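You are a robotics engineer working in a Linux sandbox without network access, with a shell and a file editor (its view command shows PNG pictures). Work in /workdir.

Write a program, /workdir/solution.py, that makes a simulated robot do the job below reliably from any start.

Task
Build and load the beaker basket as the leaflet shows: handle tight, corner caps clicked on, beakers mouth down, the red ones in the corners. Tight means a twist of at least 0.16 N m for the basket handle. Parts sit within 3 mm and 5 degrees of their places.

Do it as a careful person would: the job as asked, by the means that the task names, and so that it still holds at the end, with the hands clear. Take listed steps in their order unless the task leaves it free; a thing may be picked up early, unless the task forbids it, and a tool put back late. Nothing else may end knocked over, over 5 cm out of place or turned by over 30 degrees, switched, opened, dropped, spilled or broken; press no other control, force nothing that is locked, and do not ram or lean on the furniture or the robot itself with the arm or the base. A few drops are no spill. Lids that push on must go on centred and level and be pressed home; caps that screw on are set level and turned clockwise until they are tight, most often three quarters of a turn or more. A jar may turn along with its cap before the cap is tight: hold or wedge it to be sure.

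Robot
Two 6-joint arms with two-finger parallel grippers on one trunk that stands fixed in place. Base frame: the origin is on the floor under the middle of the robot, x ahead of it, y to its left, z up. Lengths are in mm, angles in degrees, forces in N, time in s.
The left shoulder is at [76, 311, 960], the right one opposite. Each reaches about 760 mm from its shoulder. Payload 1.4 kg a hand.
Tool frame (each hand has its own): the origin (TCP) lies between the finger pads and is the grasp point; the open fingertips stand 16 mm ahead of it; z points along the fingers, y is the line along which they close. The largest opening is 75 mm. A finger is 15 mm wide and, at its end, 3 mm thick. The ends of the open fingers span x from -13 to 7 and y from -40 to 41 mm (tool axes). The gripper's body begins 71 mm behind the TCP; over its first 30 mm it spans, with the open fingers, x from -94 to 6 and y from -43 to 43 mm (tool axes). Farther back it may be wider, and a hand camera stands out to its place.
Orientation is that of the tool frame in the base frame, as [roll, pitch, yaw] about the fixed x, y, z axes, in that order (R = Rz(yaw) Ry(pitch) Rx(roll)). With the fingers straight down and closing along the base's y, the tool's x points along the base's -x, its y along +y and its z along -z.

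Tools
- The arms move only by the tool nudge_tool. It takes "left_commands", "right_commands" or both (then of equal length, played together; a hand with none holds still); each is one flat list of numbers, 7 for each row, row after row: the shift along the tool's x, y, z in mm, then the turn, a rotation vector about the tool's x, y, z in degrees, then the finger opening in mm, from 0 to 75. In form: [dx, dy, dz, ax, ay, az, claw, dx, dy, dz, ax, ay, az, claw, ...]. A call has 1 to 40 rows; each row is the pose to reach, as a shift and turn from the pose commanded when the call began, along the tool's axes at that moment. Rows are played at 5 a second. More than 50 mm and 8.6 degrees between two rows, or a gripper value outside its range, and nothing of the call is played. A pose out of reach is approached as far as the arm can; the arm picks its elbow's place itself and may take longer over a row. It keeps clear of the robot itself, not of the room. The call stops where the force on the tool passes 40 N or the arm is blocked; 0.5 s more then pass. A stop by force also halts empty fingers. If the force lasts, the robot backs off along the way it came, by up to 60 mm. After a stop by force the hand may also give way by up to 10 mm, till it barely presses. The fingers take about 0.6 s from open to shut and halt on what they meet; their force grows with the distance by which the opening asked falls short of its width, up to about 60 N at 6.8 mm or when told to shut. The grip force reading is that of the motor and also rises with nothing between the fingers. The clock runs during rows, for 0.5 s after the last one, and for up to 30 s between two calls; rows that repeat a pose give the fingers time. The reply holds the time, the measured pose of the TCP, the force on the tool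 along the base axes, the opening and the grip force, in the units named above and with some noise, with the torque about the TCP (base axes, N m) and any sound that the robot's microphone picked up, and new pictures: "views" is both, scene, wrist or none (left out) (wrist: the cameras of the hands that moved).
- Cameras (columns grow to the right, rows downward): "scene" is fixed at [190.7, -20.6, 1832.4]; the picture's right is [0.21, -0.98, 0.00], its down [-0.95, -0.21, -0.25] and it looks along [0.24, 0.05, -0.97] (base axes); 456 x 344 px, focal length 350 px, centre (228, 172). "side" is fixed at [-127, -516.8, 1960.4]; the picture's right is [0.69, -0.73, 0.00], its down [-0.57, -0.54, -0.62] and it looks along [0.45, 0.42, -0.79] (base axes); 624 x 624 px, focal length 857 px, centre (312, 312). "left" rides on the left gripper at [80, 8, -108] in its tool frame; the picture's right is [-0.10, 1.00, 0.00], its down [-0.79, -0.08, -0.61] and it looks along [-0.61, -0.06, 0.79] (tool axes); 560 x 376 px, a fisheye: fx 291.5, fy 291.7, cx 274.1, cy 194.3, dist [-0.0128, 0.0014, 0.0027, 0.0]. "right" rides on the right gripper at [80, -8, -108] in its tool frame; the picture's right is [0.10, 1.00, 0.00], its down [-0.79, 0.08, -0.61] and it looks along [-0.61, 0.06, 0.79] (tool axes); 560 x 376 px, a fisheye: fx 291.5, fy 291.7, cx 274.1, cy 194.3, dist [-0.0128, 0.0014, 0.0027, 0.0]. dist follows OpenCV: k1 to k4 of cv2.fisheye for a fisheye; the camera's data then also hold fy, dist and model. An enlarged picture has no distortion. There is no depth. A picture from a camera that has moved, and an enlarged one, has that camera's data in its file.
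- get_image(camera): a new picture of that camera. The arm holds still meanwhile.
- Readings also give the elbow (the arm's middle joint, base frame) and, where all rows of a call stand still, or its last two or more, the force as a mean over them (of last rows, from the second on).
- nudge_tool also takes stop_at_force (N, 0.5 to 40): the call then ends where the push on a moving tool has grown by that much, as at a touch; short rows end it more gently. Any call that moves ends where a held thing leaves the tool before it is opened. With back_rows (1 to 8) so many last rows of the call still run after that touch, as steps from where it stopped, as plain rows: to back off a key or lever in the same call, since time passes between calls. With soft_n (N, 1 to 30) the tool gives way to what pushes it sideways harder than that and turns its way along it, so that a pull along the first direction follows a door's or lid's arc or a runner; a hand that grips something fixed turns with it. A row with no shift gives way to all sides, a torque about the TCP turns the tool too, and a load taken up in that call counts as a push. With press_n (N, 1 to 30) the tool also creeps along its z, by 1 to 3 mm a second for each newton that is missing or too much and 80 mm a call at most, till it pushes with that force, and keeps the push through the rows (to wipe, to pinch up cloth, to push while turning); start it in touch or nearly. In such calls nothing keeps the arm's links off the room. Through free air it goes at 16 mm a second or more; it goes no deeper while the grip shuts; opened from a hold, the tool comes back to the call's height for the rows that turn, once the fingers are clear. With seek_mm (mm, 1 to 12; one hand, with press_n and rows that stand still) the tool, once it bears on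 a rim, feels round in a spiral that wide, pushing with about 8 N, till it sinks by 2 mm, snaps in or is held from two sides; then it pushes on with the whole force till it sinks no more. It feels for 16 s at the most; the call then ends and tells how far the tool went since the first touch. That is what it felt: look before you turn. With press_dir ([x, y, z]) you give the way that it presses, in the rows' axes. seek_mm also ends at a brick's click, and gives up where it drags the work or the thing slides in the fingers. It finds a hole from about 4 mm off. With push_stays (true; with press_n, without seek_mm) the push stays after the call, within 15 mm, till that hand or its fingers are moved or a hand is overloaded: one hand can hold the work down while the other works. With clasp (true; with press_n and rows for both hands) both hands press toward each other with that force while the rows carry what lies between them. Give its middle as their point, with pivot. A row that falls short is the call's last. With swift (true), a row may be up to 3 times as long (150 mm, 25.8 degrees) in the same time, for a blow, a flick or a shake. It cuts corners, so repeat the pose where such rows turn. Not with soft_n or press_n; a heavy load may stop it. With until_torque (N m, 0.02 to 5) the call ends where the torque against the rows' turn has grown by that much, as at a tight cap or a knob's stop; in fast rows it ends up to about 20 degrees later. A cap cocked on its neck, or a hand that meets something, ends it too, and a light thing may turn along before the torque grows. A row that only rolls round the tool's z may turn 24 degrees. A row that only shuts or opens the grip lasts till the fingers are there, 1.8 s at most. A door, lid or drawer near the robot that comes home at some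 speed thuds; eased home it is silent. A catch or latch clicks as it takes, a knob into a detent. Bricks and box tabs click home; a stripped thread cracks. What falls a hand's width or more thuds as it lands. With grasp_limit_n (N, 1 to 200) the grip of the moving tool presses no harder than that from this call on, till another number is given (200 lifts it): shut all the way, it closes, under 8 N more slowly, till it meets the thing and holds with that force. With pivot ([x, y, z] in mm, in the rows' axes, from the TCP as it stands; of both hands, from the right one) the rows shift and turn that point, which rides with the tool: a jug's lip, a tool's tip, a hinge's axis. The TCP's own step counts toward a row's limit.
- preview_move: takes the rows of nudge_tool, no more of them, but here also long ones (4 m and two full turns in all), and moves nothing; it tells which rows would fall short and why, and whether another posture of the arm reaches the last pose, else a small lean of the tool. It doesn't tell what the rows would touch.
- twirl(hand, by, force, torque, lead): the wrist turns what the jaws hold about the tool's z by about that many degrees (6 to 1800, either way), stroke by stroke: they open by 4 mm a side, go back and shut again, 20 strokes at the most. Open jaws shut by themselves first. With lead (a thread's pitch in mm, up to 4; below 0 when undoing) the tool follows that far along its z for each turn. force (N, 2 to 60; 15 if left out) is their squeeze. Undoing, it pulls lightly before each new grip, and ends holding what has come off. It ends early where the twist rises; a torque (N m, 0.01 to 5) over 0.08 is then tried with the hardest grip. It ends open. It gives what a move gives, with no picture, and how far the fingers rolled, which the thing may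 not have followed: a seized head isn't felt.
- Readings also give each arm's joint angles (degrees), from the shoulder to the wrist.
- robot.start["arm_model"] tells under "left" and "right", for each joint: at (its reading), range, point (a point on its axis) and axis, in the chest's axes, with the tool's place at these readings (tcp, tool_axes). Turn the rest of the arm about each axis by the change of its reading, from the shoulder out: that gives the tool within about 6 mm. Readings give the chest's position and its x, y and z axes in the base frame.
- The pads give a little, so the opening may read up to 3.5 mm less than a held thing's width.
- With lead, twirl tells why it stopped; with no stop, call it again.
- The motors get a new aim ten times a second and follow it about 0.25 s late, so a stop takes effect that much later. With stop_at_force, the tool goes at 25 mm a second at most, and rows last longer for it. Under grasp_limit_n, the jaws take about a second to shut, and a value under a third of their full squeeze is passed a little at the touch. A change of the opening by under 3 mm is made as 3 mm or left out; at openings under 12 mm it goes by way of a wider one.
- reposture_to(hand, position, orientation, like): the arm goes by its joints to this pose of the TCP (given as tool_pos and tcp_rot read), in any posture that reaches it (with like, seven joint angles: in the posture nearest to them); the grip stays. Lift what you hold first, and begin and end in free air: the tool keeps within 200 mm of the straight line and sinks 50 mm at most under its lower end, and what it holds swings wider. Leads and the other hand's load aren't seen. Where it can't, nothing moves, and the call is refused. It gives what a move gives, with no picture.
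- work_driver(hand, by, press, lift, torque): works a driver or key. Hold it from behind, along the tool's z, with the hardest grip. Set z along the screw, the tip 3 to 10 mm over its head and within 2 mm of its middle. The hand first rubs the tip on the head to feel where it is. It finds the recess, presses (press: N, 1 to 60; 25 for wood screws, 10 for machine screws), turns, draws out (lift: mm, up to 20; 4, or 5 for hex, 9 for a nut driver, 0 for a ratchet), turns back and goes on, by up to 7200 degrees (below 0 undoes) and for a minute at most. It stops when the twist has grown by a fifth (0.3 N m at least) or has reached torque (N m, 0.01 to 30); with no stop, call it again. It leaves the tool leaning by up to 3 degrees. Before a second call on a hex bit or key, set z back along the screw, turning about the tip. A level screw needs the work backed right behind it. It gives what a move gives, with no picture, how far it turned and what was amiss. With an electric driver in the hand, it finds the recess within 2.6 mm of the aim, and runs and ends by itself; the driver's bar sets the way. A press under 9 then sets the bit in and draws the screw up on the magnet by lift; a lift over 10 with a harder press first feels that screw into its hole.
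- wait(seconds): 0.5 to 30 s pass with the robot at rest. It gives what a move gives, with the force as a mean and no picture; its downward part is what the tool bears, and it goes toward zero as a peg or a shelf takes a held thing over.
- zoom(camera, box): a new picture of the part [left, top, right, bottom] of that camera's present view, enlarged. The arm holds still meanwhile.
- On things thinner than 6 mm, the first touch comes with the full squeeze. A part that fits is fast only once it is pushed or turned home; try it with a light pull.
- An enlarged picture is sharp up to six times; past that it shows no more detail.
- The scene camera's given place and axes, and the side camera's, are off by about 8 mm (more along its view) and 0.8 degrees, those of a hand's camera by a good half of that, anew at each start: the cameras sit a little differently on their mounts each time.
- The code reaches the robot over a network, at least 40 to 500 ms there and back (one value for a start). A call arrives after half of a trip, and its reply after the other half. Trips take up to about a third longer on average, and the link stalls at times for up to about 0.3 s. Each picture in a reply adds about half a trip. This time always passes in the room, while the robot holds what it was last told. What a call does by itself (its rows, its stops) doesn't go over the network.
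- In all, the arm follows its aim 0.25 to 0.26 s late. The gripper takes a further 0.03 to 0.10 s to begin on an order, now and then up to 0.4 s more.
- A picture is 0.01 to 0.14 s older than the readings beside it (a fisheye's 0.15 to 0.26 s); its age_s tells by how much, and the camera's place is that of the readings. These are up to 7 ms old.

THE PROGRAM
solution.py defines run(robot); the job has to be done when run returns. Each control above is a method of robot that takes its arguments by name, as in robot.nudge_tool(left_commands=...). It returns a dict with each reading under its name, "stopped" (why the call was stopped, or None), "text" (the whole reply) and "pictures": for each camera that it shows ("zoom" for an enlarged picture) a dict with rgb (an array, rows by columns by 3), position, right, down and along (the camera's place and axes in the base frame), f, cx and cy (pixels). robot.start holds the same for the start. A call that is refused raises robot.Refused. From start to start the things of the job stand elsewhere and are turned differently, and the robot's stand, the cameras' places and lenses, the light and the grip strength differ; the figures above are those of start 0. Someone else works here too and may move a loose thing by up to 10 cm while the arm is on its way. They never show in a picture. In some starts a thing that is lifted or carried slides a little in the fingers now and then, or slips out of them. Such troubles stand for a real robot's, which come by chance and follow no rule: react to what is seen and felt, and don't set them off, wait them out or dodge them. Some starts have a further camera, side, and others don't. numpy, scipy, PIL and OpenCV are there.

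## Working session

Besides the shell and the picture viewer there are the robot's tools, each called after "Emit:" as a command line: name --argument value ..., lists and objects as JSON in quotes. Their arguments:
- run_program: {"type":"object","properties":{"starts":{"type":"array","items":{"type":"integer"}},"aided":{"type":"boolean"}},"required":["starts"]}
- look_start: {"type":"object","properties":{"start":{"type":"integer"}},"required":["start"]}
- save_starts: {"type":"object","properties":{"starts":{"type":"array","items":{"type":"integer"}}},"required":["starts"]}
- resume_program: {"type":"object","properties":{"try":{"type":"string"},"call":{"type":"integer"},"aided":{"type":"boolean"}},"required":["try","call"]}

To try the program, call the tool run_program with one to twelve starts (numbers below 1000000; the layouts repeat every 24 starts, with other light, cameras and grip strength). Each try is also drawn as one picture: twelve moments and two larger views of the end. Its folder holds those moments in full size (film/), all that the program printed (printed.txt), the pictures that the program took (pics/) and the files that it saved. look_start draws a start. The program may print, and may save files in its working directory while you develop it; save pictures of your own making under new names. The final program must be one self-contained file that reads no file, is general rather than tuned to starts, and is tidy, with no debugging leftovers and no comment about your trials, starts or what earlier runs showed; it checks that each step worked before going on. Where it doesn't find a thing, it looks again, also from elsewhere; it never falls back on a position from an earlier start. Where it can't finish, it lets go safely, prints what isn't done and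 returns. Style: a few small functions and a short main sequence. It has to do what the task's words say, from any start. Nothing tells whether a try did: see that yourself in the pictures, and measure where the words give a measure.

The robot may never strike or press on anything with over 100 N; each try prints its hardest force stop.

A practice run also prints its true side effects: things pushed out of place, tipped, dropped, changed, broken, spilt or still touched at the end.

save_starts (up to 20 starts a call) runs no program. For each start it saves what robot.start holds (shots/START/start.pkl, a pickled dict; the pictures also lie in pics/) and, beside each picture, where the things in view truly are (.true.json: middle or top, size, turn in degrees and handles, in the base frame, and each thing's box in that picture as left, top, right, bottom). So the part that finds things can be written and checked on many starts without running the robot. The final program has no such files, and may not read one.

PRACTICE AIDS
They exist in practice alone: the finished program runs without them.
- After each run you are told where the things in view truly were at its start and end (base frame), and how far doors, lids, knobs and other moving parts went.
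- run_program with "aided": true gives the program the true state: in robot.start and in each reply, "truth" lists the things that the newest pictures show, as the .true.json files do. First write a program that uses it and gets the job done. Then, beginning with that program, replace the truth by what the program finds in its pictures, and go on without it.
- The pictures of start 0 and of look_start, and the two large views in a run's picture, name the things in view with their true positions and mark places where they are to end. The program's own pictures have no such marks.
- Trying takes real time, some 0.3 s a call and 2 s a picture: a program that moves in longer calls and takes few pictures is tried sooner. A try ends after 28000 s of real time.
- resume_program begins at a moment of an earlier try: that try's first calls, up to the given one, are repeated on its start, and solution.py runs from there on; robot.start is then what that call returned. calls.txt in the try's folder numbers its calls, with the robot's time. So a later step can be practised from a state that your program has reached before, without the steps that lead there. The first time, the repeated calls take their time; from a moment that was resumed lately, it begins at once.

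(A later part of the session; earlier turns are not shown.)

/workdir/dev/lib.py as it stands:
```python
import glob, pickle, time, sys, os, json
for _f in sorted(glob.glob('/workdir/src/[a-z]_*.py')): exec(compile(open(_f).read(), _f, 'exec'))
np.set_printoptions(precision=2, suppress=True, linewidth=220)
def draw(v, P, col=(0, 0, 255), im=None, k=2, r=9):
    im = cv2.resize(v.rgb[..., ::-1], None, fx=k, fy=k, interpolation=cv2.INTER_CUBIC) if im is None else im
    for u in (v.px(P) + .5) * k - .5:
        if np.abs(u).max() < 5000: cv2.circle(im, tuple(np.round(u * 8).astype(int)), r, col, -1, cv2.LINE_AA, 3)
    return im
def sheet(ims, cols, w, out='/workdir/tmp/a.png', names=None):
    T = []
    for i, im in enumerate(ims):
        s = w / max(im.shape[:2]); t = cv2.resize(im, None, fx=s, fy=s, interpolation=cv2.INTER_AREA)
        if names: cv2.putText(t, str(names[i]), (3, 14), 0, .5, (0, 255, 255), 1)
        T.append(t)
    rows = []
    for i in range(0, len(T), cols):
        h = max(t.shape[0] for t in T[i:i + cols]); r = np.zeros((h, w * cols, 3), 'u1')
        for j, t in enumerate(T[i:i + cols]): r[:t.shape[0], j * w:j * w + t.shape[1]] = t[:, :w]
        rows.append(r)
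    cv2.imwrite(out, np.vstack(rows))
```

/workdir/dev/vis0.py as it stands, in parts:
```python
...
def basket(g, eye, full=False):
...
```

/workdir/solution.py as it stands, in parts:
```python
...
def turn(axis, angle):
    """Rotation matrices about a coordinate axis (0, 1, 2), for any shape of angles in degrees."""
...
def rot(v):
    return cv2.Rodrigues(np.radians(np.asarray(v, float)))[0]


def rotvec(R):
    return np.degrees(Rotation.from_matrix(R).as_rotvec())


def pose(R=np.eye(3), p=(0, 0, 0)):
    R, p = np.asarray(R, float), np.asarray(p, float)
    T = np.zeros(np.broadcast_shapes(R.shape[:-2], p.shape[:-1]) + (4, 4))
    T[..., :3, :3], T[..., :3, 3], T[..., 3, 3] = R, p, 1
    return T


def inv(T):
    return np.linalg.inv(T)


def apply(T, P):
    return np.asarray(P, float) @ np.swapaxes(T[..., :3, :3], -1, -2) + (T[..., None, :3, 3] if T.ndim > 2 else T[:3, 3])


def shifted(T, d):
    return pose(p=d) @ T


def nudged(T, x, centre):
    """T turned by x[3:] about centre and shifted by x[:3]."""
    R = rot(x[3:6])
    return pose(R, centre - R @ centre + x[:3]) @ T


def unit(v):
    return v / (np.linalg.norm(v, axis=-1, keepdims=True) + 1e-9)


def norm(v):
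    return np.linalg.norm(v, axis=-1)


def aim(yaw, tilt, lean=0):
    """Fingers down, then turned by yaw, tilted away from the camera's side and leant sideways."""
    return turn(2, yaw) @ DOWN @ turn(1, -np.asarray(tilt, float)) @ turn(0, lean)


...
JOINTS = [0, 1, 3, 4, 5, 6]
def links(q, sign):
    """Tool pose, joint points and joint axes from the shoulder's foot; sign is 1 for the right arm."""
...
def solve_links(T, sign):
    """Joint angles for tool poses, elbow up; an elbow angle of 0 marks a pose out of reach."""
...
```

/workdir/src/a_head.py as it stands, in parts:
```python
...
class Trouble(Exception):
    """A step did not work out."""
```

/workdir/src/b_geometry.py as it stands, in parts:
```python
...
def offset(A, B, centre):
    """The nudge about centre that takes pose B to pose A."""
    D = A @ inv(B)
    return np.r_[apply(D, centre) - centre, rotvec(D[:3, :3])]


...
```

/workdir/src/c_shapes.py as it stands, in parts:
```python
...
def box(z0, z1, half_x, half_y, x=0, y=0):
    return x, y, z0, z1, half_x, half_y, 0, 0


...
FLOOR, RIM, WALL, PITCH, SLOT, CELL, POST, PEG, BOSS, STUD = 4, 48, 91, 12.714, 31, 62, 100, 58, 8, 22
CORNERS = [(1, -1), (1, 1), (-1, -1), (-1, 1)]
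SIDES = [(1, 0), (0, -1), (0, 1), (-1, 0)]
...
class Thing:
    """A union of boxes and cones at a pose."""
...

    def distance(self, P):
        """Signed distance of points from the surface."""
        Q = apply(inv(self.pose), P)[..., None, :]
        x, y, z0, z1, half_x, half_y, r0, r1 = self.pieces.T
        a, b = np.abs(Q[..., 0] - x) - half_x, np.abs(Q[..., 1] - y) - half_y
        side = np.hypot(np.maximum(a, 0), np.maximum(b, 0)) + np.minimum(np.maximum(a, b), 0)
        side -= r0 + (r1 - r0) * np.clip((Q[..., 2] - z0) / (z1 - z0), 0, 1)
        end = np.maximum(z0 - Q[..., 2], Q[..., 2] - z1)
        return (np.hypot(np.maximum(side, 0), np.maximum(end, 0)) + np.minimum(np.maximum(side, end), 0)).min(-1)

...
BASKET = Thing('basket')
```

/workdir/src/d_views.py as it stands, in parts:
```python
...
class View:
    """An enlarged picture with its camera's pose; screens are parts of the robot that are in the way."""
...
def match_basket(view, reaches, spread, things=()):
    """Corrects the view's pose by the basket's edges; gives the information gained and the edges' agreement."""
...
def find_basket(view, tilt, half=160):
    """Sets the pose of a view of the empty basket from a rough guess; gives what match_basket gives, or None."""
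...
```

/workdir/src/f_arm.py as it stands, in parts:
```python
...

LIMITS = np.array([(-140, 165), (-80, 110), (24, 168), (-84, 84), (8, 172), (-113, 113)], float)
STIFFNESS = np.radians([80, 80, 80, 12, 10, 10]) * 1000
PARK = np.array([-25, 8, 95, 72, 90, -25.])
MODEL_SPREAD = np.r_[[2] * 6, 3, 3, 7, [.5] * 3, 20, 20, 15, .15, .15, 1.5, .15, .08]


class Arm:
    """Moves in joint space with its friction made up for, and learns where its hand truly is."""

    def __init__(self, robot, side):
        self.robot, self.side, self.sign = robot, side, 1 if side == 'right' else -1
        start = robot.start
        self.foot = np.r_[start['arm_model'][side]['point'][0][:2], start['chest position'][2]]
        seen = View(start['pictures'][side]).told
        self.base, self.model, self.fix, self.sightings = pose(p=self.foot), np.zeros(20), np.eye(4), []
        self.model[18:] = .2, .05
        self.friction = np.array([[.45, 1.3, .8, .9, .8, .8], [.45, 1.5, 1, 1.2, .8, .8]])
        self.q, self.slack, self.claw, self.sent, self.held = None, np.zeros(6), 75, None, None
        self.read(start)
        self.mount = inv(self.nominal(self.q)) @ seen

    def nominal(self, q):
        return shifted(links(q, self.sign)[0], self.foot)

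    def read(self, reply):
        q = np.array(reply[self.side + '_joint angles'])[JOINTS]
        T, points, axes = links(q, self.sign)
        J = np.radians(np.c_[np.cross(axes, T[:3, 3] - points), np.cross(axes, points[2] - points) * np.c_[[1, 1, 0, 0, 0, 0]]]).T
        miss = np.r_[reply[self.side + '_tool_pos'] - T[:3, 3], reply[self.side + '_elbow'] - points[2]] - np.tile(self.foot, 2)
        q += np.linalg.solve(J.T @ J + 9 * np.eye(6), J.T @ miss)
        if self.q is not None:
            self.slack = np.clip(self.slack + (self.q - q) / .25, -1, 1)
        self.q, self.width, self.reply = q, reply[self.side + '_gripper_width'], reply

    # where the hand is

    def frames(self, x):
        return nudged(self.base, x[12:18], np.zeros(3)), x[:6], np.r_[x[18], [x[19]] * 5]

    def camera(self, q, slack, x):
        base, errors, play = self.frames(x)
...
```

```bash
cd /workdir; df -h . | tail -1; python3 - <<'E'
s=open('src/f_arm.py').read()
s=s[:s.index('LIMITS =')]+'''LIMITS = np.array([(-140, 165), (-80, 110), (24, 168), (-84, 84), (8, 172), (-113, 113)], float)
STIFFNESS = np.radians([80, 80, 80, 12, 10, 10]) * 1000
SAG = np.array([0, 1.7, .7, 2.5, 2, 2]) / 1000
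PARK = np.array([-40, 6, 98, 74, 90, -40.])
MODEL_USUAL = np.r_[np.zeros(18), .2, .05]
MODEL_SPREAD = np.r_[[2] * 6, 3, 3, 7, [.4] * 3, 20, 20, 15, .4, .4, 1.5, .1, .05]
FINGER = np.array([(16, 3), (10, 3.4), (4, 4), (-4, 4.8), (-13, 6), (-23, 8.5), (-34, 13), (-46, 20), (-58, 25), (-71, 25)])


def finger_back(z):
    return -7 - .85 * (16 - z)


def hand_shape(opening, T):
    slices = [box(z0, z1, (6 - finger_back(z0)) / 2, thick / 2, (6 + finger_back(z0)) / 2, side * (opening + thick) / 2)
              for (z1, _), (z0, thick) in zip(FINGER, FINGER[1:]) for side in (-1, 1)]
    return Thing('hand', T, slices + [box(-101, -71, 50, 47, -44), box(-190, -101, 32, 32, -44)])


def hand_balls(opening):
    """Balls (x, y, z, radius) that fill the fingers, the gripper and its camera."""
    balls = [(x, side * (opening + thick) / 2, z - 1.5, thick / 2) for z, thick in FINGER[:-1] for side in (-1, 1)
             for x in np.linspace(6 - thick / 2, finger_back(z) + thick / 2, 5)]
    balls += [(x, y, -86, 17) for x in (-79, -56, -32, -9) for y in (-33, -11, 11, 33)]
    balls += [(-44, 0, z, 34) for z in (-115, -145, -175)] + [(x, 0, -122, 9) for x in (5, 25, 45, 65)]
    return np.array(balls + [(86, y, -118, 19) for y in (-7, 7)], float)


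def rod(a, b, half):
    z = unit(b - a)
    y = unit(np.cross(z, X + Y))
    return Thing('link', pose(np.c_[np.cross(y, z), y, z], a), [box(-half, norm(b - a) + half, half, half)])


class Arm:
    """Moves in joint space with its friction made up for, and learns where its hand truly is."""

    def __init__(self, robot, side):
        self.robot, self.side, self.sign = robot, side, 1 if side == 'right' else -1
        self.lens = robot.start['pictures'][side]
        self.foot = np.r_[robot.start['arm_model'][side]['point'][0][:2], robot.start['chest position'][2]]
        self.base, self.model, self.fix, self.sightings = pose(p=self.foot), MODEL_USUAL.copy(), np.eye(4), []
        self.friction = np.array([[.45, 1.3, .8, .9, .8, .8], [.45, 1.5, 1, 1.2, .8, .8]])
        self.q, self.slack, self.claw, self.held, self.sounds = None, np.zeros(6), 75, None, ''
        self.read(robot.start)
        self.mount = inv(self.nominal(self.q)) @ View(self.lens).told
        self.reset(PARK)

    def nominal(self, q):
        return shifted(links(q, self.sign)[0], self.foot)

    def read(self, reply):
        """Takes the joint angles from a reply, sharpened by the places of tool and elbow."""
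        q = np.array(reply[self.side + '_joint angles'])[JOINTS]
        T, points, axes = links(q, self.sign)
        upper = np.cross(axes, points[2] - points) * np.c_[[1, 1, 0, 0, 0, 0]]
        J = np.radians(np.c_[np.cross(axes, T[:3, 3] - points), upper])
        miss = np.r_[reply[self.side + '_tool_pos'] - T[:3, 3], reply[self.side + '_elbow'] - points[2]]
        q += np.linalg.solve(J @ J.T + 9 * np.eye(6), J @ (miss - np.tile(self.foot, 2)))
        if self.q is not None:
            self.slack = np.clip(self.slack + (self.q - q) / .25, -1, 1)
        self.q, self.width, self.reply = q, reply[self.side + '_gripper_width'], reply

    def errors(self, q, slack, model):
        """How far the joints truly stand from their readings: offsets, play and sag."""
        T, points, axes = links(q, self.sign)
        middle = T[..., None, :3, 3] + (T[..., :3, :3] @ (-40, 0, -85))[..., None, :]
        lever = np.cross(middle - points, axes)[..., 2]
        return model[:6] + np.r_[model[18], [model[19]] * 5] * slack + SAG * lever

    def stand(self, model):
        return nudged(self.base, model[12:18], np.zeros(3))

    def camera(self, q, slack, model):
        T = links(q + self.errors(q, slack, model), self.sign)[0]
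        return self.stand(model) @ T @ self.mount @ pose(rot(model[9:12]), model[6:9])

    def chain(self, q):
        """True tool pose, joint points and joint axes at joint readings q."""
        T, points, axes = links(q + self.errors(q, self.slack, self.model), self.sign)
        stand = self.fix @ self.stand(self.model)
        return stand @ T, apply(stand, points), axes @ stand[:3, :3].T

    @property
    def tool(self):
        return self.chain(self.q)[0]

    def solve(self, T):
        q = solve_links(inv(self.fix @ self.stand(self.model)) @ T, self.sign)
        return q - self.errors(q - self.model[:6], self.slack, self.model)

    def jacobian(self, q, point):
        """Shift of a point of the hand (mm) and turn (degrees) for a degree of each joint."""
        _, points, axes = self.chain(q)
        return np.c_[np.radians(np.cross(axes, point - points)), axes].T

    def bodies(self):
        T, points, _ = self.chain(self.q)
        return [hand_shape(self.width, T)] + [rod(a, b, 36) for a, b in zip(points[1:4], points[2:5])]

    def learn(self, view, known):
        """Fits joint errors, camera mount and base to all sightings of the basket."""
        doubt = inv(known + 1e-6 * np.eye(6)) + np.diag(np.square([.4, .4, .4, .1, .1, .1]))
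        self.sightings.append((self.q, self.slack, view.pose, np.linalg.cholesky(inv(doubt)).T))
        q, slack, seen, white = map(np.array, zip(*self.sightings))

        def misses(model):
            D = seen @ inv(self.camera(q, slack, model))
            return (white @ np.c_[D[:, :3, 3], rotvec(D[:, :3, :3])][..., None])[..., 0]

        for _ in range(3):
            miss = misses(self.model)
            weight = np.repeat(1 / (1 + (norm(miss) / 6) ** 2 * (len(q) > 5)), 6)
            J = np.array([(miss - misses(self.model + .01 * e)).ravel() * 100 for e in np.eye(20)])
            self.model += np.linalg.solve(J * weight @ J.T + np.diag(MODEL_SPREAD ** -2.),
                                          J @ (weight * miss.ravel()) + (MODEL_USUAL - self.model) / MODEL_SPREAD ** 2)
        self.fix = view.pose @ inv(self.camera(self.q, self.slack, self.model))

    def picture(self, points):
        """An enlarged picture from the hand's camera that spans these points as far as it can."""
        C = self.fix @ self.camera(self.q, self.slack, self.model)
        Q = apply(inv(C), points)
        angle = np.minimum(np.arctan2(norm(Q[:, :2]), Q[:, 2]), .85)
        uv = (self.lens['cx'], self.lens['cy']) + self.lens['f'] * angle[:, None] * unit(Q[:, :2])
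        view = zoom(self.robot, self.side, uv)
        view.pose, view.screens = C, [hand_shape(self.width, self.tool)]
        return view

    def reset(self, q):
        """Makes q the commanded posture, whatever was commanded before."""
        T = self.nominal(q)
        angles = Rotation.from_matrix(T[:3, :3]).as_euler('xyz', degrees=True)
        self.read(self.robot.reposture_to(hand=self.side, position=T[:3, 3].tolist(), orientation=angles.tolist(),
                                          like=np.insert(q, 2, 0).tolist()))
        self.sent = np.array(q)

    def send(self, commands, **options):
        """Plays joint commands, five a second."""
        commands, rows = np.vstack([self.sent, commands]), []
        commands[1:] = np.clip(commands[1:], LIMITS[:, 0] - (3, 3, 7, 3, 3, 3), LIMITS[:, 1] + 3)
        T = self.nominal(commands)
        D = inv(T[:-1]) @ T[1:]
        for a, b, parts in zip(commands, commands[1:], np.maximum(norm(D[:, :3, 3]) / 44, norm(rotvec(D[:, :3, :3])) / 7.8)):
            rows += list(np.linspace(a, b, int(parts) + 2)[1:])
        self.sounds = ''
        for part in np.array_split(rows, (len(rows) - 1) // 40 + 1):
            D = inv(self.nominal(self.sent)) @ self.nominal(part)
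            steps = np.c_[D[:, :3, 3], rotvec(D[:, :3, :3]), np.full(len(D), self.claw)]
            reply = self.robot.nudge_tool(**{self.side + '_commands': steps.ravel().tolist()}, **options)
            self.read(reply)
            self.sent = part[-1]
            self.sounds += ' '.join(line for line in reply['text'].splitlines() if 'sound' in line or 'heard' in line)
            if reply['stopped'] or 'out of reach' in reply['text']:
                self.reset(self.q)
                raise Trouble(reply['stopped'] or 'a pose was out of reach')

    def glide(self, path, pace=1., force=None, point=None):
        """Follows joint waypoints from where the arm stands; a point of the hand may push with a force meanwhile."""
        path = np.vstack([self.q, path])
        T = self.nominal(path)
        length = np.maximum.reduce([np.abs(np.diff(path, axis=0)).max(1) / 6, norm(np.diff(T[:, :3, 3], axis=0)) / 36])
        length = np.r_[0, np.cumsum(length + 1e-6)]
        count = int(1.2 * length[-1] / pace) + 3
        share = np.linspace(0, 1, count + 1)
        share -= .13 * np.sin(2 * np.pi * share)
        rows = np.array([np.interp(share * length[-1], length, joint) for joint in path.T]).T
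        way = np.sign(np.diff(rows, axis=0)) * (np.ptp(path, axis=0) > .1)
        extra = 0 if force is None else force @ self.jacobian(self.q, point)[:3] * 180 / np.pi / STIFFNESS
        commands = rows[1:] + way * np.where(way > 0, *self.friction) + extra
        self.send([*commands, commands[-1], rows[-1] + extra])
        if force is None and pace == 1:
            last = rows[-1] - rows[-4]
            for j in np.flatnonzero(np.abs(last) > 1):
                lag = np.clip((rows[-1] - self.q)[j] * way[-1, j], -.6, .6)
                self.friction[int(way[-1, j] < 0), j] = np.clip(self.friction[int(way[-1, j] < 0), j] + .25 * lag, .1, 3)

    def grip(self, opening, limit=200):
        self.claw = opening
        self.send([self.sent] * 2, grasp_limit_n=limit)

    def clearance(self, q, opening, things, load=None):
        """Least room between the arm in postures q and the table or the things; load is (pose in hand, thing)."""
        T, points, _ = self.chain(np.atleast_2d(q))
        balls = hand_balls(opening)
        if load:
            skin = apply(load[0], load[1].skin())
            balls = np.vstack([balls, np.c_[skin, np.zeros(len(skin))]])
        P = np.concatenate([apply(T, balls[:, :3]), points[:, 3:5], points[:, 2:4].mean(1, keepdims=True)], 1)
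        radius = np.broadcast_to(np.r_[balls[:, 3], 40, 40, 40], P.shape[:2])
        room = P[..., 2] - radius
        for thing in things:
            corners = thing.points()
            near = ((P > corners.min(0) - 65) & (P < corners.max(0) + 65)).all(-1) & (P[..., 2] - radius < corners[:, 2].max() + 25)
            room[near] = np.minimum(room[near], thing.distance(P[near]) - radius[near])
        return np.minimum(room.min(1), 25)

    def travel(self, goal, things):
        """Goes to a posture, as high over the things as it takes."""
        self.fix = np.eye(4)
        opening, trials = max(self.width, 0), []
        need = min(22, *self.clearance([self.q, goal], opening, things, self.held)) - 2
        heights = self.chain(np.array([self.q, goal]))[0][:, 2, 3]
        for height in (0, 130, 170, 210, 250, 300):
            a, b = np.maximum(height - heights, 0)[:, None] / 7.5 * (0, -1, 0, 1, 0, 0) + (self.q, goal)
            path = np.vstack([np.linspace(self.q, a, 5), np.linspace(a, b, 30), np.linspace(b, goal, 5)])
            path = np.clip(path, *LIMITS.T)
            trials.append((self.clearance(path, opening, things, self.held).min(), path))
            if trials[-1][0] >= need:
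                break
        room, path = max(trials, key=lambda trial: trial[0])
        if room < min(need, 5):
            raise Trouble('no free way')
        self.glide(path)


def reachable(q):
    """Degrees that the postures keep from the joints' limits; below 0 where they are beyond."""
    return np.minimum(q - LIMITS[:, 0], LIMITS[:, 1] - q).min(-1)


def zoom(robot, camera, uv):
    size = np.array(robot.start['pictures'][camera]['rgb'].shape[1::-1])
    low = np.clip(uv.min(0) - 6, 0, size - 50)
    high = np.clip(uv.max(0) + 6, low + 50, size)
    return View(robot.zoom(camera=camera, box=[int(v) for v in (*low, *high)])['pictures']['zoom'])


'''
open('src/f_arm.py','w').write(s)
s=open('src/c_shapes.py').read()
s=s.replace('''    def distance(self, P):''','''    def skin(self):
        """Points spread over the surface, in the thing's own frame."""
        if self.round:
            ends = [(hull[:40:5], hull[40::5]) for hull in self.hulls]
            return np.vstack([a + (b - a) * t for a, b in ends for t in np.linspace(.1, .9, int(np.ptp([a, b], 0)[0, 2] / 18) + 2)])
        return np.array([(x, 0, z) for x in np.linspace(-88, 88, 13) for z in (2, 18, 34, 50)])

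    def distance(self, P):''')
open('src/c_shapes.py','w').write(s)
E
cat > src/g_cell.py <<'E'
# ---------------------------------------------------------------- the work cell

def around(centre, half, height=0):
    return np.array([(a * half, b * half, z) for a, b in CORNERS + SIDES for z in (0, height)]) + centre


class Cell:
    """The two arms, the fixed cameras and what is known of the things on the table."""

    def __init__(self, robot):
        self.robot, self.rng = robot, np.random.default_rng(0)
        self.arms = [Arm(robot, 'right'), Arm(robot, 'left')]
        self.cameras, self.loose, self.built, self.fixtures = {}, [], [], [BASKET]

    def things(self, but=None):
        return [thing for thing in self.fixtures + self.built + self.loose if thing is not but]

    def park(self, but=None):
        for arm in self.arms:
            if arm is not but and np.abs(arm.q - PARK).max() > 5:
                arm.travel(PARK, self.things())

    def fixed_view(self, camera, points, to_basket=None):
        whole = View(self.robot.start['pictures'][camera])
        to_basket = self.cameras[camera] if to_basket is None else to_basket
        whole.pose = to_basket @ whole.told
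        view = zoom(self.robot, camera, whole.px(points))
        view.pose = to_basket @ view.told
        view.screens = [body for arm in self.arms for body in arm.bodies()]
        return view

    def register_cameras(self):
        """Finds the basket from each fixed camera; the first that sees it gives the arms their first guess."""
        for camera in [name for name in ('scene', 'side') if name in self.robot.start['pictures']]:
            for guess, half in [((480, 0), 250)] + [((x, y), 160) for x in (480, 380, 600) for y in (0, -170, 170)]:
                view = self.fixed_view(camera, around(0, half), pose(p=-np.r_[guess, TABLE_GUESS]))
                view.screens = []
                if find_basket(view, 1, half + 50):
                    view = self.fixed_view(camera, around(0, 115, RIM), view.pose @ inv(view.told))
                    view.screens = []
                    match_basket(view, (3, 2, 1.5, 1), [20, 20, 20, 1, 1, 1])
                    self.cameras[camera] = view.pose @ inv(view.told)
                    break
        if not self.cameras:
            raise Trouble('the basket was not found')
        for arm in self.arms:
            arm.base = next(iter(self.cameras.values())) @ pose(p=arm.foot)
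            arm.base[:3, :3] = turn(2, rotvec(arm.base[:3, :3])[2])
            to_basket = next(iter(self.cameras.values()))
            arm.base[:3, 3] = arm.base[:3, :3] @ (arm.foot - inv(to_basket)[:3, 3])

    def vantages(self, arm, target, low, high, tilts=(0, 45), count=600):
        """Postures, well over the things, from which the hand's camera has the target in view."""
        draw = self.rng.uniform
        R = aim(draw(-100, 100, count), draw(*tilts, count), draw(-20, 20, count))
        ray = unit(np.c_[draw(-.3, .3, count), draw(-.45, -.1, count), np.ones(count)])
        ray = (R @ arm.mount[:3, :3] @ ray[..., None])[..., 0]
        eye = target + ray * (draw(low, high, count) / np.minimum(ray[:, 2], -.01))[:, None]
        T = pose(R, eye - R @ arm.mount[:3, 3])
        q = arm.solve(T)
        q = q[(reachable(q) > 3) & (ray[:, 2] < -.55) & (T[:, 2, 3] > 150) & (T[:, 0, 3] < 70) & (q[:, 1] > 5)
              & (q[:, 0] > -30) & (q[:, 0] < 60) & (np.abs(q[:, 4] - 90) < 50)]
        return q[arm.clearance(q, 75, self.things()) > 20] if len(q) else q

    def calibrate(self, arm):
        """Shows the basket to the hand's camera in postures that differ as much as they can."""
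        self.park(but=arm)
        choice = self.vantages(arm, np.zeros(3), 190, 290, count=3000)
        tour = [np.median(choice, 0)]
        for _ in range(12):
            tour.append(choice[np.min([norm((choice - q) / choice.std(0)) for q in tour], 0).argmax()])
        first, spare = tour[1:8], tour[8:]
        for q in [choice[norm(choice - tour[0]).argmin()]] + sorted(first, key=lambda q: q[5]) + spare:
            arm.travel(q, self.things())
            view = arm.picture(around(0, 105 if arm.sightings else 125, RIM))
            found = find_basket(view, 6)
            if found:
                arm.learn(view, found[0])
            if len(arm.sightings) >= 8:
                return
        raise Trouble(f'the {arm.side} hand could not get its bearings')

    def overview(self, arm, target):
        self.park(but=arm)
        choice = self.vantages(arm, np.r_[target, 0], 300, 400, tilts=(-20, 10))
        if not len(choice):
            return []
        arm.travel(choice[norm(choice - choice.mean(0)).argmin()], self.things())
        return [arm.picture(around(np.r_[target, 0], 190, 60))]


TABLE_GUESS = 745
E
cat > dev/dbg.py <<'E'

# ================================================================ development hooks
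import pickle, time, traceback
np.set_printoptions(precision=2, suppress=True, linewidth=220)
OUT = open('out.txt', 'w'); LOG = []; VIEWS = []; STATE = {}
def P(*a): print('%6.1f' % STATE.get('t', 0), *a, file=OUT, flush=True)
def keep(view, tag):
    d = dict(tag=tag, pose=view.pose, told=view.told, f=view.f, middle=view.middle, trust=view.trust, t=STATE.get('t', 0), png=cv2.imencode('.png', view.rgb)[1], screens=[(s.kind, s.pose, s.pieces) for s in view.screens])
    with open('views.pkl', 'ab') as f: pickle.dump(d, f)
    STATE['nv'] = STATE.get('nv', -1) + 1; return STATE['nv']
def wrap(owner, name):
    def deco(f):
        old = getattr(owner, name) if owner else globals()[name]
        new = lambda *a, **k: f(old, *a, **k)
        setattr(owner, name, new) if owner else globals().__setitem__(name, new)
    return deco
@wrap(Arm, 'read')
def _(old, s, r):
    old(s, r); STATE['t'] = r.get('clock', 0)
    if r.get('stopped'): P('STOP', s.side, r['stopped'])
    for k in r:
        if k not in STATE.setdefault('keys', set(s.robot.start)) or 'sound' in k or 'heard' in k: STATE['keys'].add(k); P('KEY', k, str(r[k])[:150])
@wrap(Arm, 'send')
def _(old, s, c, **k):
    q0 = s.q
    try: old(s, c, **k)
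    finally: LOG.append(dict(what='send', side=s.side, t=STATE['t'], c=np.array(c), q0=q0, q=s.q, w=s.width, claw=s.claw, fr=s.friction.copy(), F=np.r_[s.reply[s.side + '_ft_force'], s.reply[s.side + '_ft_torque']]))
@wrap(Arm, 'learn')
def _(old, s, view, known):
    e = offset(view.pose, s.camera(s.q, s.slack, s.model), s.tool[:3, 3]); old(s, view, known)
    LOG.append(dict(what='learn', side=s.side, q=s.q, slack=s.slack, C=view.pose, known=known, base=s.base, mount=s.mount, model=s.model.copy())); P('learn', s.side, len(s.sightings), e)
def run(robot):
    STATE['robot'] = robot
    try: main(robot)
    except BaseException: P(traceback.format_exc()); print(traceback.format_exc()[-600:])
    finally:
        pickle.dump(LOG, open('log.pkl', 'wb')); P('cpu', time.process_time())
E
cat > dev/x1.py <<'E'
def main(robot):
    c = Cell(robot); c.register_cameras(); LOG.append(dict(what='cams', cams=c.cameras, truth=robot.start.get('truth')))
    for cam in c.cameras:
        P(cam, inv(c.cameras[cam])[:3, 3])
        for y in (-170, 170): keep(c.fixed_view(cam, around((10, y, 0), 220, 70)), cam)
    for arm in c.arms:
        c.calibrate(arm); P(arm.model)
        for v in c.overview(arm, (0, -arm.sign * 220)): keep(v, arm.side)
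        P(arm.friction)
E
cat > dev/mk.sh <<'E'
#!/bin/bash
cd /workdir; cat src/[a-z]_*.py > solution.py; if [ -n "$1" ]; then cat dev/dbg.py >> solution.py; for f in "$@"; do cat dev/$f.py >> solution.py; done; fi; python3 -m py_compile solution.py; wc -l solution.py
E
chmod +x dev/mk.sh; dev/mk.sh x1; cat >> dev/lib.py <<'E'
def load_views(run):
    out = []
    with open(f'/workdir/runs/{run}/views.pkl', 'rb') as f:
        while True:
            try: d = pickle.load(f)
            except EOFError: return out
            v = View(dict(rgb=cv2.imdecode(d['png'], 1), f=d['f'], cx=d['middle'][0] + .5, cy=d['middle'][1] + .5, position=d['told'][:3, 3], right=d['told'][:3, 0], down=d['told'][:3, 1], along=d['told'][:3, 2]))
            v.pose, v.tag, v.t, v.trust = d['pose'], d['tag'], d['t'], d['trust']; v.screens = [Thing(*s) for s in d['screens']]; out.append(v)
E
python3 - <<'E'
exec(open('/workdir/dev/lib.py').read())
# sign check of the sag: a joint must give way toward the weight
st=pickle.load(open('shots/0/start.pkl','rb'))
Arm.reset=lambda s,q:None
A=Arm(type('R',(),dict(start=st)),'right'); q=np.array([20,40,70,30,110,0.]); e=A.errors(q,np.zeros(6),MODEL_USUAL); print(e, A.nominal(q+e)[:3,3]-A.nominal(q)[:3,3], np.abs(A.solve(A.chain(q)[0])-q).max())
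E
```

```text
/dev/vda        252G  2.3G   79G   3% /
777 solution.py
[ 0.    0.87  0.24  0.23 -0.04  0.  ] [ -2.24  -0.69 -10.15] 0.006964463942193078
```

Emit:
run_program --starts '[7,12,17,4]' --aided true

```text
start 7: the program ran to its end; ended at 104 s after 47 calls; force stops 0; side effects: none; picture: runs/011_start7/film.png
truly, at the start (base frame, mm): divider middle [544.0, -82.0, 766.0], turned -3.0 degrees; divider middle [560.0, -148.0, 772.0], turned 0.0 degrees; divider middle [560.0, -172.0, 772.0], turned 2.0 degrees; divider middle [560.0, -220.0, 772.0], turned 0.0 degrees; juice beaker middle [386.0, 215.0, 778.0], turned 69.0 degrees; juice beaker middle [360.0, 313.0, 778.0], turned 113.0 degrees; juice beaker middle [472.0, 216.0, 778.0], turned 81.0 degrees; juice beaker middle [439.0, 321.0, 778.0], turned 87.0 degrees; juice beaker middle [550.0, 197.0, 778.0], turned 66.0 degrees; juice beaker middle [525.0, 297.0, 778.0], turned 65.0 degrees; juice beaker middle [643.0, 216.0, 778.0], turned 94.0 degrees; juice beaker middle [645.0, 306.0, 778.0], turned 73.0 degrees; basket handle middle [636.0, -27.0, 757.0], turned -90.0 degrees; corner cap middle [423.0, -211.0, 751.0], turned -63.0 degrees; corner cap middle [437.0, -167.0, 751.0], turned 168.0 degrees; corner cap middle [319.0, 191.0, 751.0], turned -69.0 degrees
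truly, at the end (base frame, mm): divider middle [544.0, -82.0, 766.0], turned -3.0 degrees; divider middle [560.0, -148.0, 772.0], turned 0.0 degrees; divider middle [560.0, -172.0, 772.0], turned 2.0 degrees; divider middle [560.0, -220.0, 772.0], turned 0.0 degrees; juice beaker middle [386.0, 215.0, 778.0], turned 69.0 degrees; juice beaker middle [360.0, 313.0, 778.0], turned 113.0 degrees; juice beaker middle [472.0, 216.0, 778.0], turned 81.0 degrees; juice beaker middle [439.0, 321.0, 778.0], turned 87.0 degrees; juice beaker middle [550.0, 197.0, 778.0], turned 66.0 degrees; juice beaker middle [525.0, 297.0, 778.0], turned 65.0 degrees; juice beaker middle [643.0, 216.0, 778.0], turned 94.0 degrees; juice beaker middle [645.0, 306.0, 778.0], turned 73.0 degrees; basket handle middle [636.0, -27.0, 757.0], turned -90.0 degrees; corner cap middle [423.0, -211.0, 751.0], turned -63.0 degrees; corner cap middle [437.0, -167.0, 751.0], turned 168.0 degrees; corner cap middle [319.0, 191.0, 751.0], turned -69.0 degrees

start 12: the program ran to its end; ended at 103 s after 47 calls; force stops 0; side effects: none; picture: runs/011_start12/film.png
truly, at the start (base frame, mm): divider middle [533.0, -192.0, 768.0], turned 0.0 degrees; divider middle [566.0, -226.0, 772.0], turned -2.0 degrees; divider middle [560.0, -284.0, 772.0], turned 0.0 degrees; divider middle [560.0, -320.0, 772.0], turned 0.0 degrees; juice beaker middle [356.0, 121.0, 778.0], turned 101.0 degrees; juice beaker middle [385.0, 230.0, 778.0], turned 103.0 degrees; juice beaker middle [439.0, 114.0, 778.0], turned 56.0 degrees; juice beaker middle [468.0, 199.0, 778.0], turned 95.0 degrees; juice beaker middle [536.0, 100.0, 778.0], turned 98.0 degrees; juice beaker middle [544.0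, 209.0, 778.0], turned 92.0 degrees; juice beaker middle [624.0, 107.0, 778.0], turned 93.0 degrees; juice beaker middle [640.0, 236.0, 778.0], turned 114.0 degrees; basket handle middle [311.0, -11.0, 752.0], turned 112.0 degrees; corner cap middle [436.0, -301.0, 751.0], turned -151.0 degrees; corner cap middle [422.0, -241.0, 751.0], turned -77.0 degrees; corner cap middle [328.0, -84.0, 751.0], turned 47.0 degrees
truly, at the end (base frame, mm): divider middle [533.0, -192.0, 768.0], turned 0.0 degrees; divider middle [566.0, -226.0, 772.0], turned -2.0 degrees; divider middle [560.0, -284.0, 772.0], turned 0.0 degrees; divider middle [560.0, -320.0, 772.0], turned 0.0 degrees; juice beaker middle [356.0, 121.0, 778.0], turned 101.0 degrees; juice beaker middle [385.0, 230.0, 778.0], turned 103.0 degrees; juice beaker middle [439.0, 114.0, 778.0], turned 56.0 degrees; juice beaker middle [468.0, 199.0, 778.0], turned 95.0 degrees; juice beaker middle [536.0, 100.0, 778.0], turned 98.0 degrees; juice beaker middle [544.0, 209.0, 778.0], turned 92.0 degrees; juice beaker middle [624.0, 107.0, 778.0], turned 93.0 degrees; juice beaker middle [640.0, 236.0, 778.0], turned 114.0 degrees; basket handle middle [311.0, -11.0, 752.0], turned 112.0 degrees; corner cap middle [436.0, -301.0, 751.0], turned -151.0 degrees; corner cap middle [422.0, -241.0, 751.0], turned -77.0 degrees; corner cap middle [328.0, -84.0, 751.0], turned 47.0 degrees

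start 17: the program ran to its end; ended at 101 s after 47 calls; force stops 0; side effects: none; picture: runs/011_start17/film.png
truly, at the start (base frame, mm): divider middle [549.0, -80.0, 767.0], turned -5.0 degrees; divider middle [572.0, -128.0, 772.0], turned -4.0 degrees; divider middle [560.0, -184.0, 772.0], turned 0.0 degrees; divider middle [560.0, -220.0, 772.0], turned 0.0 degrees; juice beaker middle [342.0, 202.0, 778.0], turned 99.0 degrees; juice beaker middle [390.0, 302.0, 778.0], turned 100.0 degrees; juice beaker middle [458.0, 218.0, 778.0], turned 108.0 degrees; juice beaker middle [470.0, 331.0, 778.0], turned 67.0 degrees; juice beaker middle [551.0, 208.0, 778.0], turned 84.0 degrees; juice beaker middle [545.0, 292.0, 778.0], turned 90.0 degrees; juice beaker middle [650.0, 224.0, 778.0], turned 88.0 degrees; juice beaker middle [630.0, 306.0, 778.0], turned 76.0 degrees; basket handle middle [385.0, -146.0, 757.0], turned 91.0 degrees; corner cap middle [321.0, -163.0, 751.0], turned 138.0 degrees; corner cap middle [319.0, -20.0, 751.0], turned 76.0 degrees; corner cap middle [365.0, -242.0, 751.0], turned 120.0 degrees
truly, at the end (base frame, mm): divider middle [549.0, -80.0, 767.0], turned -5.0 degrees; divider middle [572.0, -128.0, 772.0], turned -4.0 degrees; divider middle [560.0, -184.0, 772.0], turned 0.0 degrees; divider middle [560.0, -220.0, 772.0], turned 0.0 degrees; juice beaker middle [342.0, 202.0, 778.0], turned 99.0 degrees; juice beaker middle [390.0, 302.0, 778.0], turned 100.0 degrees; juice beaker middle [458.0, 218.0, 778.0], turned 108.0 degrees; juice beaker middle [470.0, 331.0, 778.0], turned 67.0 degrees; juice beaker middle [551.0, 208.0, 778.0], turned 84.0 degrees; juice beaker middle [545.0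, 292.0, 778.0], turned 90.0 degrees; juice beaker middle [650.0, 224.0, 778.0], turned 88.0 degrees; juice beaker middle [630.0, 306.0, 778.0], turned 76.0 degrees; basket handle middle [385.0, -146.0, 757.0], turned 91.0 degrees; corner cap middle [321.0, -163.0, 751.0], turned 138.0 degrees; corner cap middle [319.0, -20.0, 751.0], turned 76.0 degrees; corner cap middle [365.0, -242.0, 751.0], turned 120.0 degrees

start 4: the program ran to its end; ended at 99 s after 47 calls; force stops 0; side effects: none; picture: runs/011_start4/film.png
truly, at the start (base frame, mm): divider middle [552.0, -98.0, 768.0], turned 0.0 degrees; divider middle [546.0, -133.0, 772.0], turned 3.0 degrees; divider middle [560.0, -184.0, 772.0], turned 0.0 degrees; divider middle [560.0, -220.0, 772.0], turned 0.0 degrees; juice beaker middle [328.0, 136.0, 778.0], turned 86.0 degrees; juice beaker middle [376.0, 310.0, 778.0], turned 69.0 degrees; juice beaker middle [390.0, 218.0, 778.0], turned 62.0 degrees; juice beaker middle [459.0, 333.0, 778.0], turned 99.0 degrees; juice beaker middle [491.0, 219.0, 778.0], turned 119.0 degrees; juice beaker middle [558.0, 310.0, 778.0], turned 95.0 degrees; juice beaker middle [595.0, 223.0, 778.0], turned 88.0 degrees; juice beaker middle [634.0, 298.0, 778.0], turned 74.0 degrees; basket handle middle [411.0, -143.0, 757.0], turned -100.0 degrees; corner cap middle [357.0, -9.0, 751.0], turned -57.0 degrees; corner cap middle [358.0, -79.0, 751.0], turned 109.0 degrees; corner cap middle [410.0, -247.0, 751.0], turned 33.0 degrees
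truly, at the end (base frame, mm): divider middle [552.0, -98.0, 768.0], turned 0.0 degrees; divider middle [546.0, -133.0, 772.0], turned 3.0 degrees; divider middle [560.0, -184.0, 772.0], turned 0.0 degrees; divider middle [560.0, -220.0, 772.0], turned 0.0 degrees; juice beaker middle [328.0, 136.0, 778.0], turned 86.0 degrees; juice beaker middle [376.0, 310.0, 778.0], turned 69.0 degrees; juice beaker middle [390.0, 218.0, 778.0], turned 62.0 degrees; juice beaker middle [459.0, 333.0, 778.0], turned 99.0 degrees; juice beaker middle [491.0, 219.0, 778.0], turned 119.0 degrees; juice beaker middle [558.0, 310.0, 778.0], turned 95.0 degrees; juice beaker middle [595.0, 223.0, 778.0], turned 88.0 degrees; juice beaker middle [634.0, 298.0, 778.0], turned 74.0 degrees; basket handle middle [411.0, -143.0, 757.0], turned -100.0 degrees; corner cap middle [357.0, -9.0, 751.0], turned -57.0 degrees; corner cap middle [358.0, -79.0, 751.0], turned 109.0 degrees; corner cap middle [410.0, -247.0, 751.0], turned 33.0 degrees
```

```bash
cd /workdir; cat runs/011_start7/out.txt | cut -c1-170; python3 - <<'E'
exec(open('/workdir/dev/lib.py').read())
ims=[]
for s in (7,12):
    V=load_views(f'011_start{s}')
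    for v in V:
        im=v.rgb[...,::-1].copy()
        for sc in v.screens:
            for h in sc.hulls:
                P=apply(sc.pose,h)
                if ((P-v.eye)@v.pose[:3,2]).min()>5: cv2.polylines(im,[cv2.convexHull(v.px(P).astype('i4'))],True,(255,0,255))
        ims.append(im)
sheet(ims,4,400)
E
```

```text
   2.1 scene [490.03  33.39 756.4 ]
   2.1 side [490.04  46.99 735.54]
  12.7 KEY right joints allow a turn about the tool's z of [110.0, -130.0]
  12.7 learn right 1 [-8.18 -7.96 22.47  1.39  0.24 -1.24]
  18.4 learn right 2 [ 2.88 -4.66  2.48  0.69  0.17 -0.25]
  23.0 learn right 3 [ 4.   -3.65  3.47  0.22 -0.13 -0.15]
  27.3 learn right 4 [-1.27 -0.19  0.18 -0.05 -0.15 -0.13]
  32.7 learn right 5 [ 0.11 -0.12 -1.98 -0.14  0.1  -0.07]
  38.3 learn right 6 [-0.31 -0.65 -0.86 -0.02  0.02  0.14]
  42.9 learn right 7 [ 0.1   0.21 -0.96  0.02 -0.11  0.09]
  47.2 learn right 8 [ 0.04  0.22  0.22  0.12 -0.17  0.09]
  47.2 [-0.99 -0.09  0.02  0.02 -2.27  0.69 -0.11  3.11 -6.11 -0.21 -0.12 -0.05 -3.12 -8.88 15.78 -0.52 -0.73 -0.26  0.1  -0.01]
  52.7 [[0.44 1.22 0.99 0.64 0.74 0.85]
 [0.5  1.45 0.95 1.25 0.83 0.92]]
  63.3 KEY left joints allow a turn about the tool's z of [130.0, -110.0]
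  63.3 learn left 1 [ -2.73 -12.08  16.55  -1.13  -2.53  -1.41]
  69.0 learn left 2 [-1.45  2.32  2.4  -0.31 -0.63  0.34]
  72.9 learn left 3 [-2.44 -3.13  2.08  0.06 -0.16 -0.15]
  76.7 learn left 4 [-0.15  1.18 -0.25 -0.12 -0.    0.19]
  81.2 learn left 5 [-0.47  0.7   0.34  0.21 -0.07  0.13]
  87.0 learn left 6 [-0.15 -0.57 -0.27 -0.13 -0.15 -0.11]
  92.3 learn left 7 [-0.24  0.2  -0.23 -0.05 -0.26 -0.22]
  97.1 learn left 8 [ 0.74 -0.73 -1.3   0.06 -0.13  0.  ]
  97.1 [ 0.37 -0.24 -0.81 -1.46 -0.48 -0.96  0.39  1.12  2.4   0.05  0.1   0.11 -9.55 -2.08 12.92  0.25 -0.61  0.12  0.02  0.02]
 103.4 [[0.5  1.42 1.08 1.02 0.89 0.86]
 [0.5  1.55 1.24 1.36 0.97 0.85]]
 103.4 cpu 7.297065448
```

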